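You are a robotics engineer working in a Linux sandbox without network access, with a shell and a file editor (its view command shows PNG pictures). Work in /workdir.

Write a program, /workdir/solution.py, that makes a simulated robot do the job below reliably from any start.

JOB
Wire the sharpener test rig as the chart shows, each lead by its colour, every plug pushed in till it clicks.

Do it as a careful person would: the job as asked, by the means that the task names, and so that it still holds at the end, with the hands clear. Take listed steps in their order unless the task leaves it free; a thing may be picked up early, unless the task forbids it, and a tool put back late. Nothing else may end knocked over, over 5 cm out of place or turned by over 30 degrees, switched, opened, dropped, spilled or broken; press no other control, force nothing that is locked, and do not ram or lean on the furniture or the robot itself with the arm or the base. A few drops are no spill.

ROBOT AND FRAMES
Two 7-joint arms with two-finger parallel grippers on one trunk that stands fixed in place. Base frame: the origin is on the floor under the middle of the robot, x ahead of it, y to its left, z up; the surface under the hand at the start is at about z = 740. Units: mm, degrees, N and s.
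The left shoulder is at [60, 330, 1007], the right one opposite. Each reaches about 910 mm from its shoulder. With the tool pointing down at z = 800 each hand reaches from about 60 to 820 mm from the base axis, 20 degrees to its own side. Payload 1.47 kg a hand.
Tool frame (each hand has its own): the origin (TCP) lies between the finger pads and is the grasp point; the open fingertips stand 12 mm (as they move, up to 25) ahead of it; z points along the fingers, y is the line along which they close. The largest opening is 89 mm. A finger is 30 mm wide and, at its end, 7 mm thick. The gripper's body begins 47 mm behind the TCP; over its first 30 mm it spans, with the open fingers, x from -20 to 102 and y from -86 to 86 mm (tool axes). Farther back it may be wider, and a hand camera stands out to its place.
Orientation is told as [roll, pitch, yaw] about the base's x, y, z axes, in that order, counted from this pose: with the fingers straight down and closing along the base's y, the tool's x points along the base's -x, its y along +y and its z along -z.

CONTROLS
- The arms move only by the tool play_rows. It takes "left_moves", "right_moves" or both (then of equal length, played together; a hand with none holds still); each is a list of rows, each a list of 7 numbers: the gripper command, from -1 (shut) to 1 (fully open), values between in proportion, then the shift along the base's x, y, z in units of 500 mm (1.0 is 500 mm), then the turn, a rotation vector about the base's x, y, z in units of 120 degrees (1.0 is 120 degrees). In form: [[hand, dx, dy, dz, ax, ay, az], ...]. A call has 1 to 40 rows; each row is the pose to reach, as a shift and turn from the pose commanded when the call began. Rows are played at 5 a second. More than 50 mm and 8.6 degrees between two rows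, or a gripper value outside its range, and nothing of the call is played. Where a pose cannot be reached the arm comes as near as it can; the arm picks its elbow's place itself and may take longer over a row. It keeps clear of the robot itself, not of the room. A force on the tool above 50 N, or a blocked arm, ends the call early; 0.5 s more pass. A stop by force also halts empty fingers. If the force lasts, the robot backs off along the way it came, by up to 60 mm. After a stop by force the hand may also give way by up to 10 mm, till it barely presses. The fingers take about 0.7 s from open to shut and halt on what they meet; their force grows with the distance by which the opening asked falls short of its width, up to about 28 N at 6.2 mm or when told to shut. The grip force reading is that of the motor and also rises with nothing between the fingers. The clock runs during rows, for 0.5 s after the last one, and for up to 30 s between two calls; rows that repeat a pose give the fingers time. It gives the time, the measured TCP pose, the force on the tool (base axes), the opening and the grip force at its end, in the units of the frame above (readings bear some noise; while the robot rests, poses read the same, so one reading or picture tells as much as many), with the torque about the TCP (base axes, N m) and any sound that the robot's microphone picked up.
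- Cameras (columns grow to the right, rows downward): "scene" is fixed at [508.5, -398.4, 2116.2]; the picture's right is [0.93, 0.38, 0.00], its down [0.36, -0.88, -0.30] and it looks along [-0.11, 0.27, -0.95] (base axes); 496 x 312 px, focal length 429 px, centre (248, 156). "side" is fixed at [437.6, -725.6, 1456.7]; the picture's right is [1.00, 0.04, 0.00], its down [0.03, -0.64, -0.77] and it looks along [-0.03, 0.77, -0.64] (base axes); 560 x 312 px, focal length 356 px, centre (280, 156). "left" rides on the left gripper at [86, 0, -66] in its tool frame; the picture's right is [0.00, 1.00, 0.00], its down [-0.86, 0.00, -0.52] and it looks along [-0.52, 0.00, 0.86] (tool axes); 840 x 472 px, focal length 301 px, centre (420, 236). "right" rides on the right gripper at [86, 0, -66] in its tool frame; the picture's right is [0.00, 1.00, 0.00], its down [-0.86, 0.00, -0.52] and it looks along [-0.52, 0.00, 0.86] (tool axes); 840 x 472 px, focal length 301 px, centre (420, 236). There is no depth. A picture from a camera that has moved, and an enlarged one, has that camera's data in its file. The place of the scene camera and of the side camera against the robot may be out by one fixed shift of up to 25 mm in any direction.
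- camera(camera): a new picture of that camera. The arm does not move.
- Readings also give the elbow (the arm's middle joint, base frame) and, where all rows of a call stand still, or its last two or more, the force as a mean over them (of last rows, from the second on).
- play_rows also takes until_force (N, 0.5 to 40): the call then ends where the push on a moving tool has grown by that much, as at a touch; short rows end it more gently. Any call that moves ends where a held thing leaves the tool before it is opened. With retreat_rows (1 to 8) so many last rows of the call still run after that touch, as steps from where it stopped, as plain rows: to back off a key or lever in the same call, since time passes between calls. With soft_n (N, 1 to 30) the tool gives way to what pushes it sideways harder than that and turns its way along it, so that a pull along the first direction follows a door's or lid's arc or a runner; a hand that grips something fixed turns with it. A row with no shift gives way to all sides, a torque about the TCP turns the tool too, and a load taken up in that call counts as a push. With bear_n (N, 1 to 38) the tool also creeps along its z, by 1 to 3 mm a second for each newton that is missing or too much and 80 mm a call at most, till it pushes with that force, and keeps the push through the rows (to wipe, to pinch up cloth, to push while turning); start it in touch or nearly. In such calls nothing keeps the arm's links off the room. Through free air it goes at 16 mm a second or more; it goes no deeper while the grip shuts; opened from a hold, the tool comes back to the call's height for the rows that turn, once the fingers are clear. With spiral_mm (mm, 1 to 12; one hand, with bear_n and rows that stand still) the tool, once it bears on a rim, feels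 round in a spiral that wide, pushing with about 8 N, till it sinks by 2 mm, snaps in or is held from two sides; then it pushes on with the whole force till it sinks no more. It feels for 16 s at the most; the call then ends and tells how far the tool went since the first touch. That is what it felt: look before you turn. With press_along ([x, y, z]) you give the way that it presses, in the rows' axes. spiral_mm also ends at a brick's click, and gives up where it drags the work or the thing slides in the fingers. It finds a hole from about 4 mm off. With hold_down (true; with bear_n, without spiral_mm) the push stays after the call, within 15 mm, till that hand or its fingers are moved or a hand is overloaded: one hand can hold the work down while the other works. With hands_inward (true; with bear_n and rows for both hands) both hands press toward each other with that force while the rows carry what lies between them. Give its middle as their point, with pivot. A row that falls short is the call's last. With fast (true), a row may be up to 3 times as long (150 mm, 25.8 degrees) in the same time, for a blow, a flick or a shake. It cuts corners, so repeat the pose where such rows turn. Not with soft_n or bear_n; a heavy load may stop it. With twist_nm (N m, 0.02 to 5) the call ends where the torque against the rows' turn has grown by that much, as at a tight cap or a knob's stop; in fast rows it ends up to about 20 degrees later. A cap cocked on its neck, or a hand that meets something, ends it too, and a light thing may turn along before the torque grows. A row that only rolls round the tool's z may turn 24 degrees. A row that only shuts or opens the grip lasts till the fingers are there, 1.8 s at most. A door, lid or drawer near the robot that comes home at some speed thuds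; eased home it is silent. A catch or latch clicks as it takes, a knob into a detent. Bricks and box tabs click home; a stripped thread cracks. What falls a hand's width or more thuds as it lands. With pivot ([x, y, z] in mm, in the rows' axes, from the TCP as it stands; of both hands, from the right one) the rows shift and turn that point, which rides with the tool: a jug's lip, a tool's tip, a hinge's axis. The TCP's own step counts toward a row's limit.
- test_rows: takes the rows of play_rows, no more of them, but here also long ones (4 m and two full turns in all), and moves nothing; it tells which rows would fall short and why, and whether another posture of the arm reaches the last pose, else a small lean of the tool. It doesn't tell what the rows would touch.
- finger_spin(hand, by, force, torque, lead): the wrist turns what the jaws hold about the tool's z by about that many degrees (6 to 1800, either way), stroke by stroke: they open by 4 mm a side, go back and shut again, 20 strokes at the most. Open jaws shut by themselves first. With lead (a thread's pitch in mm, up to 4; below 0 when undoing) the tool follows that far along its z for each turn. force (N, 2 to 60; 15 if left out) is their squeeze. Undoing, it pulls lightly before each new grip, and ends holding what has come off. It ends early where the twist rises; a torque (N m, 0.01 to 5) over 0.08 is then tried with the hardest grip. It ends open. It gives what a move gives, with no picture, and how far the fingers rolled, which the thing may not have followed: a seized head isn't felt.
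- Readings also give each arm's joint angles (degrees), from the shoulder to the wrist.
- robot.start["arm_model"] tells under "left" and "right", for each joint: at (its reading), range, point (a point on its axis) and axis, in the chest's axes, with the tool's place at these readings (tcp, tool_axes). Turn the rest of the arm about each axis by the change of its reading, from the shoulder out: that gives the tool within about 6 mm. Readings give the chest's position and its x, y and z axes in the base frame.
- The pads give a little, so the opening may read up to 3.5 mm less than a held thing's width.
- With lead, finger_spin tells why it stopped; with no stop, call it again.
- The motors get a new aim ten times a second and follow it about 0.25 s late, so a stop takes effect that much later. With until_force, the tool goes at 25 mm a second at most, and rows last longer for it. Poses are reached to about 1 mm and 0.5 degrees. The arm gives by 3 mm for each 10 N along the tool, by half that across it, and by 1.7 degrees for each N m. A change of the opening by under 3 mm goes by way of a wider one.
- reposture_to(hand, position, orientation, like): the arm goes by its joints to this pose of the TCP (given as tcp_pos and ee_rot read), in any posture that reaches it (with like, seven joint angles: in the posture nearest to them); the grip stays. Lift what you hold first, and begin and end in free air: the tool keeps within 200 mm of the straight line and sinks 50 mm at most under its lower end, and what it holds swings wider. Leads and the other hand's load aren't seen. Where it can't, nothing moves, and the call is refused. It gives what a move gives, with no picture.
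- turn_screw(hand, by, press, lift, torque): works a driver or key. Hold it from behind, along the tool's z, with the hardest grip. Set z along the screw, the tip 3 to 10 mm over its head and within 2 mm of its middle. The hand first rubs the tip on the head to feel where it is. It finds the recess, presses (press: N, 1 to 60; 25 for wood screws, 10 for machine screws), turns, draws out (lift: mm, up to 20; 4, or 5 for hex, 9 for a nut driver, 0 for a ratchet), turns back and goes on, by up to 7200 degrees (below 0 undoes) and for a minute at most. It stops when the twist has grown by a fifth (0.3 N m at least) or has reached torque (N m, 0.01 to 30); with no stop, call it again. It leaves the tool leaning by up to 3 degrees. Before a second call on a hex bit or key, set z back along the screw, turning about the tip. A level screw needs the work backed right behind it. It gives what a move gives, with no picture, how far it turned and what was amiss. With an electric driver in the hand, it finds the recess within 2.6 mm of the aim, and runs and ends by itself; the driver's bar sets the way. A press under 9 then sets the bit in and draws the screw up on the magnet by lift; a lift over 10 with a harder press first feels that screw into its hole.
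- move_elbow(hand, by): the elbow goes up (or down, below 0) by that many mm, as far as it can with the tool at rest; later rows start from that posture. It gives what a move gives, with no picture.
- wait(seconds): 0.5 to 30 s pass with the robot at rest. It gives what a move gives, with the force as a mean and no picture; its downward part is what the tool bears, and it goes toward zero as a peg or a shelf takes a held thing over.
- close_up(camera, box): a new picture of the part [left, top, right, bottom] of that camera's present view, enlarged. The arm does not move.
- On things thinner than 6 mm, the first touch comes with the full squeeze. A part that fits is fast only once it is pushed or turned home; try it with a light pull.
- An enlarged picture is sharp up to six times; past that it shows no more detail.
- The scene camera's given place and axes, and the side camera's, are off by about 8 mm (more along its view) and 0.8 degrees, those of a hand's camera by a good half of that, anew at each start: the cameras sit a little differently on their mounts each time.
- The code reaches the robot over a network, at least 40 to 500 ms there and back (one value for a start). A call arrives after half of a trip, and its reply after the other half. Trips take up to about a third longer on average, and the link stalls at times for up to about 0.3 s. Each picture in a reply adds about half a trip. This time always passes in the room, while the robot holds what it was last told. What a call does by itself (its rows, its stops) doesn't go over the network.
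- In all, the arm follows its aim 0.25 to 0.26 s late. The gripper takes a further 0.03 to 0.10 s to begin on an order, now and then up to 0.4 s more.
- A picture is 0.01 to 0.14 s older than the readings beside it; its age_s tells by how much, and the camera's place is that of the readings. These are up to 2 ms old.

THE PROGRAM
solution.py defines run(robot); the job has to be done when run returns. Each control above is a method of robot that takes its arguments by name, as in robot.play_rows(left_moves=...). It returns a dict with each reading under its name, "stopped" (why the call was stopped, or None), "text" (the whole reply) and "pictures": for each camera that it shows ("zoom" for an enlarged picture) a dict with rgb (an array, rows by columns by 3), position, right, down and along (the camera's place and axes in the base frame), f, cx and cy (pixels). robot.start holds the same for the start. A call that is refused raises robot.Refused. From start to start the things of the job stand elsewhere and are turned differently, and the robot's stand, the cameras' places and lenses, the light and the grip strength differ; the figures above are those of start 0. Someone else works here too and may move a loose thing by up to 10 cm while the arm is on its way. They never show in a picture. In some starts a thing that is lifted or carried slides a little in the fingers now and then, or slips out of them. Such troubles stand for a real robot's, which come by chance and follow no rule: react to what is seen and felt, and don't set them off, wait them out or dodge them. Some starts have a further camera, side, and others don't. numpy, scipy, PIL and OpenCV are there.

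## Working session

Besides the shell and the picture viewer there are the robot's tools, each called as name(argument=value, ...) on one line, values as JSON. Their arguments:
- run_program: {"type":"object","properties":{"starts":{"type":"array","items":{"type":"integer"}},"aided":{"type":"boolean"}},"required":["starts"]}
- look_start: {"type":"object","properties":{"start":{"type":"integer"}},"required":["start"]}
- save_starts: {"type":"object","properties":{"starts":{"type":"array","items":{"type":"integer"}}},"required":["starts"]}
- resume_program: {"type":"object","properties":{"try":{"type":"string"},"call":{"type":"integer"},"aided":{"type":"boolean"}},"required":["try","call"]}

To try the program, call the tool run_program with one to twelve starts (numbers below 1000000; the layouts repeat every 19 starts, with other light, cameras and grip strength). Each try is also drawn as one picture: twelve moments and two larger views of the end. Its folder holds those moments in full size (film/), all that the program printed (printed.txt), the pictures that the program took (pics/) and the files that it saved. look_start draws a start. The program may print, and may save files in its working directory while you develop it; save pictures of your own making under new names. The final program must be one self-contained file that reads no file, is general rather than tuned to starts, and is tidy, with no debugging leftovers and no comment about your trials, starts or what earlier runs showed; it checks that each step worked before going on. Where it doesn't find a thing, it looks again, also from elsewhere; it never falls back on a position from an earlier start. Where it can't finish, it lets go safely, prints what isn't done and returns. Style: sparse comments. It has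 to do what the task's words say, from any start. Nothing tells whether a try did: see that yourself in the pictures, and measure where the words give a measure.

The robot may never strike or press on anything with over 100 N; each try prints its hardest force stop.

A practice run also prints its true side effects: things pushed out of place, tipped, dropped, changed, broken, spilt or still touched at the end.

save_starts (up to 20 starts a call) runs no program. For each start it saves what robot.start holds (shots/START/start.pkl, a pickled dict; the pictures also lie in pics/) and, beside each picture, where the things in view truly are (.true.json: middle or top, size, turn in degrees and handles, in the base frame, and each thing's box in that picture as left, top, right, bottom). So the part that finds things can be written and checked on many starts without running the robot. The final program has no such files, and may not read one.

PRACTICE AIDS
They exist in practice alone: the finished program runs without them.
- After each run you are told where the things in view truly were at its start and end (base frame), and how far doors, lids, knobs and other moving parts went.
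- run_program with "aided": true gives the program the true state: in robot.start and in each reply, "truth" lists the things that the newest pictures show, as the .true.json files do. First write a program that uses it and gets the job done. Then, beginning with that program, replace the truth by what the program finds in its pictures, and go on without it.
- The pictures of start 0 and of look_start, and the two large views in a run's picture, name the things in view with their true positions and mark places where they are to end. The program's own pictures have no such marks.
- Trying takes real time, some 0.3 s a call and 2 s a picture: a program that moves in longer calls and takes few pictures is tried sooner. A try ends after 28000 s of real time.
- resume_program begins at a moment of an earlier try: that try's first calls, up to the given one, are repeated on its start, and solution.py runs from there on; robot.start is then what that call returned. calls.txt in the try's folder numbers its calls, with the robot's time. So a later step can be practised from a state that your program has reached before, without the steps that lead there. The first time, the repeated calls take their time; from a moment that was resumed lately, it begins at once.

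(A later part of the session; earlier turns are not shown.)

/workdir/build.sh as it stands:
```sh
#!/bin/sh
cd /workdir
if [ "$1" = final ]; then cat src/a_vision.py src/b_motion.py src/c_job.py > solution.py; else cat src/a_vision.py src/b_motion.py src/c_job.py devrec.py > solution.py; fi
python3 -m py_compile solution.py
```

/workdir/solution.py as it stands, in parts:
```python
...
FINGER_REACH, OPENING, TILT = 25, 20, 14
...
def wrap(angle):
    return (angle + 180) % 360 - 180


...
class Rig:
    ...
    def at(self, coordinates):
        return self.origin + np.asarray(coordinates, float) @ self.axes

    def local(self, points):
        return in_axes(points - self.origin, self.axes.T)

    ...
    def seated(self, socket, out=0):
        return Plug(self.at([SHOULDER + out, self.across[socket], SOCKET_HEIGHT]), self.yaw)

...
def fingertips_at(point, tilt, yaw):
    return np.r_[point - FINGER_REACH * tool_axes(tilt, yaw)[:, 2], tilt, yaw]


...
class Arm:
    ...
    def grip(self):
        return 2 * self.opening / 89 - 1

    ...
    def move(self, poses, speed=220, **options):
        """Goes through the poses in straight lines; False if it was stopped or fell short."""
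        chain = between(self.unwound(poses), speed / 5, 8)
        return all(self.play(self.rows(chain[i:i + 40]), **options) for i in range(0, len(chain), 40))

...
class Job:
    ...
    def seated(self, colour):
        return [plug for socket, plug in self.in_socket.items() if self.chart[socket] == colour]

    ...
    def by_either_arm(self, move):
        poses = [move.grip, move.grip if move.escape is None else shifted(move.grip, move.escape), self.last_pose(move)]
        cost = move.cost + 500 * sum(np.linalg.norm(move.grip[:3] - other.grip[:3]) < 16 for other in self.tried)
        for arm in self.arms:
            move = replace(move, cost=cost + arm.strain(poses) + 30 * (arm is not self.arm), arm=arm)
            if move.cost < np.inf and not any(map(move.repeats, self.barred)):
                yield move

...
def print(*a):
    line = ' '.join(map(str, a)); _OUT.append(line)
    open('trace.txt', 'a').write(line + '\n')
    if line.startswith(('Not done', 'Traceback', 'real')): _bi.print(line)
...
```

```bash
cd /workdir && cat runs/025_start114/trace.txt | cut -c1-220 | head -70
```

```text
     found green [<[ 356.1 -342.7  748.5] y-50 p-0.3>, <[ 292.  -352.7  748.7] y-143 p-1.2>] [0.89, 0.96] [[(205, 'b')], [(175, 'b')]]
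--- 746s #14 home [0, 1, 2, 4, 7] out {0: 0.2, 1: -0.2, 2: -0.2, 4: 0.9, 5: 4.4, 7: 0.7} 4 views
       Move(19 left s5 <[ 504.9 -134.7  786.1] y0 p1.5> REPUSH )
       Move(30 right s5 <[ 504.9 -134.7  786.1] y0 p1.5> REPUSH )
       Move(819 left s5 <[ 504.9 -134.7  786.1] y0 p1.5>  ESC[-40.6   0.   -0. ])
       Move(830 right s5 <[ 504.9 -134.7  786.1] y0 p1.5>  ESC[-40.6   0.   -0. ])
754s #16 approach [Move(19 left s5 <[ 504.9 -134.7  786.1] y0 p1.5> REPUSH )] -> True | at [ 494.5 -134.3 1000.5   14.     0.4] w 19.8 F [-0.7  0.5 -0.2]
757s #19 aim  -> True | at [ 492.7 -135.7  883.5   14.    -0. ] w 19.8 F [-0.6 -0.7  0.2]
762s #22 take_hold  -> True | at [ 494.2 -135.   804.8   14.    -0.5] w 14.2 F [-0.7  0.3  0. ]
        #27 play_rows {'heard': 'snap'}
769s #31 push_home  -> True | at [ 498.8 -134.6  805.    13.3   -0.8] w 14.2 F [-6.4 -1.9 -1.3]
     found green [<[ 355.8 -343.2  746.8] y-50 p-0.0>, <[ 291.7 -353.7  746.8] y-144 p0.0>] [0.86, 0.95] [[(205, 'b')], [(185, 'b')]]
     found green [<[ 355.9 -343.1  747.2] y-50 p-0.1>, <[ 291.8 -352.7  748.2] y-142 p-1.9>] [0.89, 0.96] [[(205, 'b')], [(175, 'b')]]
--- 798s #46 home [0, 1, 2, 4, 5, 7] out {0: 0.5, 1: 0.1, 2: -0.0, 4: 1.2, 5: 0.9, 7: 0.5} 4 views
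       Move(1082 left s3 <[ 355.9 -343.1  747.2] y-50 p-0.1> LAY b145 grip [ 324.9 -221.6  765.8    0.    37.4] end [313.3 -67.9 765.8   0.  179.9])
       Move(1106 right s3 <[ 355.9 -343.1  747.2] y-50 p-0.1> LAY b145 grip [ 324.9 -221.6  765.8    0.  -142.6] end [313.3 -67.9 765.8   0.   -0.1])
       Move(1118 left s3 <[ 355.9 -343.1  747.2] y-50 p-0.1> LAY b145 grip [ 324.9 -221.6  765.8    0.    19.4] end [313.3 -67.9 765.8   0.  161.9])
       Move(1137 left s3 <[ 355.9 -343.1  747.2] y-50 p-0.1> LAY b145 grip [ 324.9 -221.6  765.8    0.    55.4] end [313.3 -67.9 765.8   0.  197.9])
813s #49 approach [Move(1082 left s3 <[ 355.9 -343.1  747.2] y-50 p-0.1> LAY b145 grip [ 324.9 -221.6  765.8    0.    37.4] end [313.3 -67.9 765.8   0.  179.9])] -> True | at [ 325.8 -221.7  999.6    0.1   37.4] w 19.7 F
816s #52 aim  -> True | at [ 324.8 -219.2  847.8    0.2   37.4] w 19.7 F [-1.1  0.2 -0.4]
820s #55 take_hold  -> True | at [ 323.  -223.9  765.9    0.1   37.4] w 3.2 F [0.6 0.1 0.1]
835s #56 carry  -> True | at [312.8 -68.9 781.5  -0.2 179.7] w 3.2 F [ 0.2 -0.4 -0.1]
     found green [<[ 421.5 -136.6  749.6] y-27 p-7.2>, <[ 412.5 -174.6  749.3] y-16 p-6.4>] [0.95, 0.91] [[(-15, 'b')], []]
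     found green [<[ 421.6 -136.7  749.5] y-27 p-6.8>, <[ 412.4 -174.4  749.4] y-17 p-7.2>] [0.94, 0.92] [[(-5, 'b')], []]
--- 870s #72 home [0, 1, 2, 4, 5, 7] out {0: 0.3, 1: -0.1, 2: -0.2, 4: 0.9, 5: 0.8, 7: 0.3} 4 views
       Move(766 right s6 <[ 412.4 -174.4  749.4] y-17 p-7.2> LAY b45 grip [ 369.2 -162.9  765.8    0.   -11. ] end [362.7 -94.9 765.8   0.   -0.1])
       Move(766 right s6 <[ 412.4 -174.4  749.4] y-17 p-7.2> LAY b45 grip [ 369.2 -162.9  765.8    0.   169. ] end [362.7 -94.9 765.8   0.  179.9])
       Move(781 right s6 <[ 412.4 -174.4  749.4] y-17 p-7.2> LAY b55 grip [ 359.3 -161.5  765.8    0.    -8. ] end [353.7 -94.9 765.8   0.   -0.1])
       Move(781 right s6 <[ 412.4 -174.4  749.4] y-17 p-7.2> LAY b55 grip [ 359.3 -161.5  765.8    0.   172. ] end [353.7 -94.9 765.8   0.  179.9])
875s #74 approach [Move(766 right s6 <[ 412.4 -174.4  749.4] y-17 p-7.2> LAY b45 grip [ 369.2 -162.9  765.8    0.   -11. ] end [362.7 -94.9 765.8   0.   -0.1])] -> True | at [ 368.7 -163.2  999.8    0.2  -10.9] w 20.3 F 
877s #77 aim  -> True | at [ 369.5 -161.8  845.    -0.   -10.9] w 20.3 F [ 0.2 -0.1 -0.7]
882s #80 take_hold  -> True | at [ 367.6 -162.7  767.    -0.2  -10.9] w 2.6 F [ 0.5 -0.7 -0.2]
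891s #81 carry  -> True | at [363.8 -96.  780.    0.3   0. ] w 2.6 F [-0.3 -0.5 -0.2]
     found green [<[413.  -85.  749.8] y-0 p-3.5>, <[ 431.3 -131.1  749.1] y-49 p-3.4>] [0.88, 0.92] [[], [(-5, 'b')]]
--- 909s #90 home [0, 1, 2, 4, 5, 7] out {0: 0.1, 1: -0.3, 2: -0.2, 4: 1.4, 5: 1.1, 7: 0.6} 2 views
       Move(276 right s3 <[413.  -85.  749.8] y-0 p-3.5> )
       Move(306 left s3 <[413.  -85.  749.8] y-0 p-3.5> )
       Move(624 right s6 <[413.  -85.  749.8] y-0 p-3.5> )
       Move(710 left s6 <[413.  -85.  749.8] y-0 p-3.5> )
913s #92 approach [Move(276 right s3 <[413.  -85.  749.8] y-0 p-3.5> )] -> True | at [401.7 -84.7 999.5  14.   -0.4] w 19.3 F [ 0.1  0.3 -0.6]
916s #95 aim  -> True | at [404.6 -86.7 852.5  14.1  -0.4] w 20.1 F [-0.6 -0.6  0.5]
920s #98 take_hold  -> True | at [403.2 -84.1 771.1  13.9  -1.7] w 13.9 F [-0.1 -1.7  3.5]
930s #99 carry  -> True | at [456.7  29.5 807.1  14.1   0.1] w 13.9 F [-0.1  0.2  0. ]
931s #101 held_plug  -> <[468.4  29.9 785.3] y0 p-3.8> | at [456.6  29.5 807.2  14.1   0.1] w 13.9 F [-0.1  0.1  0. ]
        #102 play_rows {'stopped': 'stopped in row 7 (right hand): the force on the tool changed by as much as was asked; the commanded pose now l'}
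935s #105 held_plug  -> <[467.1  31.1 785.5] y-0 p2.0> | at [453.7  31.  806.6  17.6  -0.4] w 13.6 F [0.7 0.6 0.1]
939s #106 enter  -> [496.7  29.7 806.4  15.6  -0.1] | at [476.   29.5 806.9  15.9   0.1] w 13.6 F [-1.7  2.2 -0.2]
        #112 play_rows {'heard': 'snap'}
946s #114 push_home  -> True | at [495.7  29.7 806.4  15.1   0.2] w 13.6 F [-6.7  2.2 -1.1]
946s #114 plug_in  -> True | at [495.7  29.7 806.4  15.1   0.2] w 13.6 F [-6.7  2.2 -1.1]
     found green [<[425.4 -99.2 749.4] y-101 p0.7>] [0.97] [[(105, 'y'), (165, 'y')]]
--- 962s #122 home [0, 1, 2, 3, 4, 5, 7] out {0: 0.3, 1: -0.2, 2: -0.2, 3: 0.8, 4: 1.5, 5: 1.2, 7: 0.7} 2 views
       Move(9 right s6 <[425.4 -99.2 749.4] y-101 p0.7> )
966s #124 approach [Move(9 right s6 <[425.4 -99.2 749.4] y-101 p0.7> )] -> True | at [ 427.4  -88.8 1000.3   14.2 -101.5] w 19.5 F [-0.7  0.2 -0.5]
969s #127 aim  -> True | at [ 427.9  -89.7  851.7   13.9 -101.4] w 19.5 F [ 0.2 -0.3 -0.1]
973s #130 take_hold  -> True | at [ 427.7  -90.5  768.9   14.  -100. ] w 14.0 F [ 0.3 -0.5  0.7]
982s #131 carry  -> True | at [ 455.9 -194.7  805.7   14.1    0.1] w 14.0 F [-0.2 -1.  -0.5]
984s #133 held_plug  -> <[ 466.7 -194.6  783.9] y0 p-0.6> | at [ 455.9 -194.9  805.8   14.1    0.1] w 14.0 F [ 0.7 -0.5  0.2]
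        #134 play_rows {'stopped': 'stopped in row 11 (right hand): the force on the tool changed by as much as was asked; the commanded pose now '}
990s #137 held_plug  -> <[ 464.8 -194.8  784.9] y-0 p-0.4> | at [ 453.7 -194.9  806.7   14.4   -0.2] w 14.0 F [-0.3  0.3 -0.3]
        #138 play_rows {'stopped': 'stopped in row 11 (right hand): the force on the tool changed by as much as was asked; the commanded pose now '}
        #139 play_rows {'stopped': 'stopped in row 5 (right hand): it sank and bears again, or is held from two sides; the commanded pose is now t'}
996s #139 enter  -> [ 497.8 -195.2  806.3   15.    -0.1] | at [ 489.3 -195.   805.8   14.4   -0.2] w 14.0 F [-0.3  0.3  0.4]
        #145 play_rows {'heard': 'snap'}
1004s #149 push_home  -> True | at [ 501.1 -195.3  805.4   13.8    0.2] w 14.0 F [-4.1  3.  -4.7]
1004s #149 plug_in  -> True | at [ 501.1 -195.3  805.4   13.8    0.2] w 14.0 F [-4.1  3.  -4.7]
--- 1021s #157 home [0, 1, 2, 3, 4, 5, 6, 7] out {0: 0.2, 1: -0.3, 2: -0.1, 3: 0.6, 4: 1.2, 5: 1.0, 6: 0.9, 7: 0.7} 2 views
real 542 robot 1021 {'approach': 5, 'snap': 3}
```

```bash
cd /workdir && cat > dump.py <<'EOF'

_look = Job.look_for_moves
_DUMPED = set()
def _look_and_dump(self):
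    moves = _look(self)
    if moves:
        m = moves[0]; colour = self.chart[m.socket]
        if m.end is None and m.socket not in self.in_socket and len(self.seated(colour)) == 1 and colour not in _DUMPED:
            _DUMPED.add(colour)
            across = self.rig.local(self.seated(colour)[0].centre)[1]
            out = []
            for yaw in (180, 150, -150, 120, -120):
                end = fingertips_at(self.rig.at([345, across, 12]), TILT, m.grip[4] + wrap(yaw - m.grip[4]))
                out += list(self.by_either_arm(replace(m, end=end, cost=0)))
            print('DUMP', colour, len(out))
            if out:
                return sorted(out, key=lambda move: move.cost)
    return moves
Job.look_for_moves = _look_and_dump
EOF
./build.sh; cat dump.py >> solution.py
```

```text
(no output)
```

run_program(starts=[119,127,116])

```text
start 119: the program ran to its end; ended at 1705 s after 685 calls; force stops 0; side effects: none; picture: runs/026_start119/film.png
truly, at the start (base frame, mm): red lead middle [400.0, 63.0, 743.0]; red plug middle [505.0, 125.0, 747.0], turned -87.0 degrees; red plug middle [513.0, 15.0, 747.0], turned -87.0 degrees; yellow lead middle [357.0, 148.0, 744.0]; yellow plug middle [477.0, 177.0, 747.0], turned -104.0 degrees; yellow plug middle [448.0, 66.0, 747.0], turned -105.0 degrees; green lead middle [403.0, -129.0, 744.0]; green plug middle [526.0, -112.0, 747.0], turned -110.0 degrees; green plug middle [486.0, -218.0, 747.0], turned -109.0 degrees; blue lead middle [391.0, -121.0, 743.0]; blue plug middle [490.0, -49.0, 747.0], turned -81.0 degrees; blue plug middle [507.0, -157.0, 747.0], turned -81.0 degrees
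truly, at the end (base frame, mm): red lead middle [520.0, 205.0, 762.0]; red plug middle [620.0, 290.0, 785.0], turned -90.0 degrees; red plug middle [620.0, 130.0, 785.0], turned -90.0 degrees; yellow lead middle [530.0, 83.0, 764.0]; yellow plug middle [620.0, 190.0, 785.0], turned -90.0 degrees; yellow plug middle [620.0, -30.0, 785.0], turned -90.0 degrees; green lead middle [534.0, -75.0, 764.0]; green plug middle [620.0, 30.0, 785.0], turned -90.0 degrees; green plug middle [620.0, -195.0, 785.0], turned -90.0 degrees; blue lead middle [523.0, -221.0, 762.0]; blue plug middle [620.0, -135.0, 785.0], turned -90.0 degrees; blue plug middle [620.0, -310.0, 785.0], turned -90.0 degrees
real 2832 robot 1705 {'approach': 19, 'snap': 8, 'take_hold!': 1, 'approach!': 3, 'carry!': 1}

start 127: the program ran to its end; ended at 1492 s after 629 calls; force stops 0; side effects: none; picture: runs/026_start127/film.png
truly, at the start (base frame, mm): red lead middle [486.0, 99.0, 743.0]; red plug middle [608.0, 100.0, 747.0], turned -116.0 degrees; red plug middle [560.0, 1.0, 747.0], turned -116.0 degrees; yellow lead middle [479.0, 319.0, 743.0]; yellow plug middle [601.0, 317.0, 747.0], turned -118.0 degrees; yellow plug middle [550.0, 220.0, 747.0], turned -117.0 degrees; green lead middle [416.0, -303.0, 743.0]; green plug middle [512.0, -228.0, 747.0], turned -79.0 degrees; green plug middle [534.0, -335.0, 747.0], turned -78.0 degrees; blue lead middle [527.0, -81.0, 743.0]; blue plug middle [648.0, -69.0, 747.0], turned -111.0 degrees; blue plug middle [609.0, -172.0, 747.0], turned -111.0 degrees
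truly, at the end (base frame, mm): red lead middle [570.0, 207.0, 762.0]; red plug middle [670.0, 290.0, 785.0], turned -90.0 degrees; red plug middle [670.0, 130.0, 785.0], turned -90.0 degrees; yellow lead middle [578.0, 83.0, 768.0]; yellow plug middle [670.0, 190.0, 785.0], turned -90.0 degrees; yellow plug middle [670.0, -30.0, 785.0], turned -90.0 degrees; green lead middle [581.0, -89.0, 771.0]; green plug middle [670.0, 30.0, 785.0], turned -90.0 degrees; green plug middle [670.0, -195.0, 785.0], turned -90.0 degrees; blue lead middle [570.0, -225.0, 767.0]; blue plug middle [670.0, -135.0, 785.0], turned -90.0 degrees; blue plug middle [670.0, -310.0, 785.0], turned -90.0 degrees
real 2512 robot 1492 {'approach': 19, 'snap': 8, 'carry!': 1, 'aim!': 2}

start 116: the program ran to its end; ended at 2926 s after 1253 calls; force stops 0; side effects: none; picture: runs/026_start116/film.png
truly, at the start (base frame, mm): red lead middle [331.0, 50.0, 743.0]; red plug middle [429.0, 123.0, 747.0], turned -80.0 degrees; red plug middle [448.0, 15.0, 747.0], turned -80.0 degrees; yellow lead middle [324.0, 241.0, 743.0]; yellow plug middle [412.0, 325.0, 747.0], turned -73.0 degrees; yellow plug middle [444.0, 220.0, 747.0], turned -73.0 degrees; green lead middle [360.0, -286.0, 743.0]; green plug middle [473.0, -240.0, 747.0], turned -95.0 degrees; green plug middle [464.0, -350.0, 747.0], turned -95.0 degrees; blue lead middle [361.0, -138.0, 743.0]; blue plug middle [465.0, -74.0, 747.0], turned -85.0 degrees; blue plug middle [474.0, -183.0, 747.0], turned -85.0 degrees
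truly, at the end (base frame, mm): red lead middle [330.0, 299.0, 765.0]; red plug middle [520.0, 290.0, 785.0], turned -90.0 degrees; red plug middle [188.0, 277.0, 672.0], turned 115.0 degrees; yellow lead middle [428.0, 79.0, 766.0]; yellow plug middle [520.0, 190.0, 785.0], turned -90.0 degrees; yellow plug middle [520.0, -30.0, 785.0], turned -90.0 degrees; green lead middle [418.0, -75.0, 756.0]; green plug middle [520.0, 30.0, 785.0], turned -90.0 degrees; green plug middle [499.0, -193.0, 776.0], turned -94.0 degrees; blue lead middle [337.0, -326.0, 762.0]; blue plug middle [189.0, -280.0, 692.0], turned 97.0 degrees; blue plug middle [520.0, -310.0, 785.0], turned -90.0 degrees
Not done: too many attempts failed. Sockets without a plug clicked home, counted from the left: 3, 6, 7
real 6429 robot 2926 {'approach': 27, 'snap': 5, 'approach!': 17, 'take_hold!': 14, 'enter!': 2, 'plug_in!': 2, 'pull_out': 1, 'held_plug!': 1, 'carry!': 1}
```

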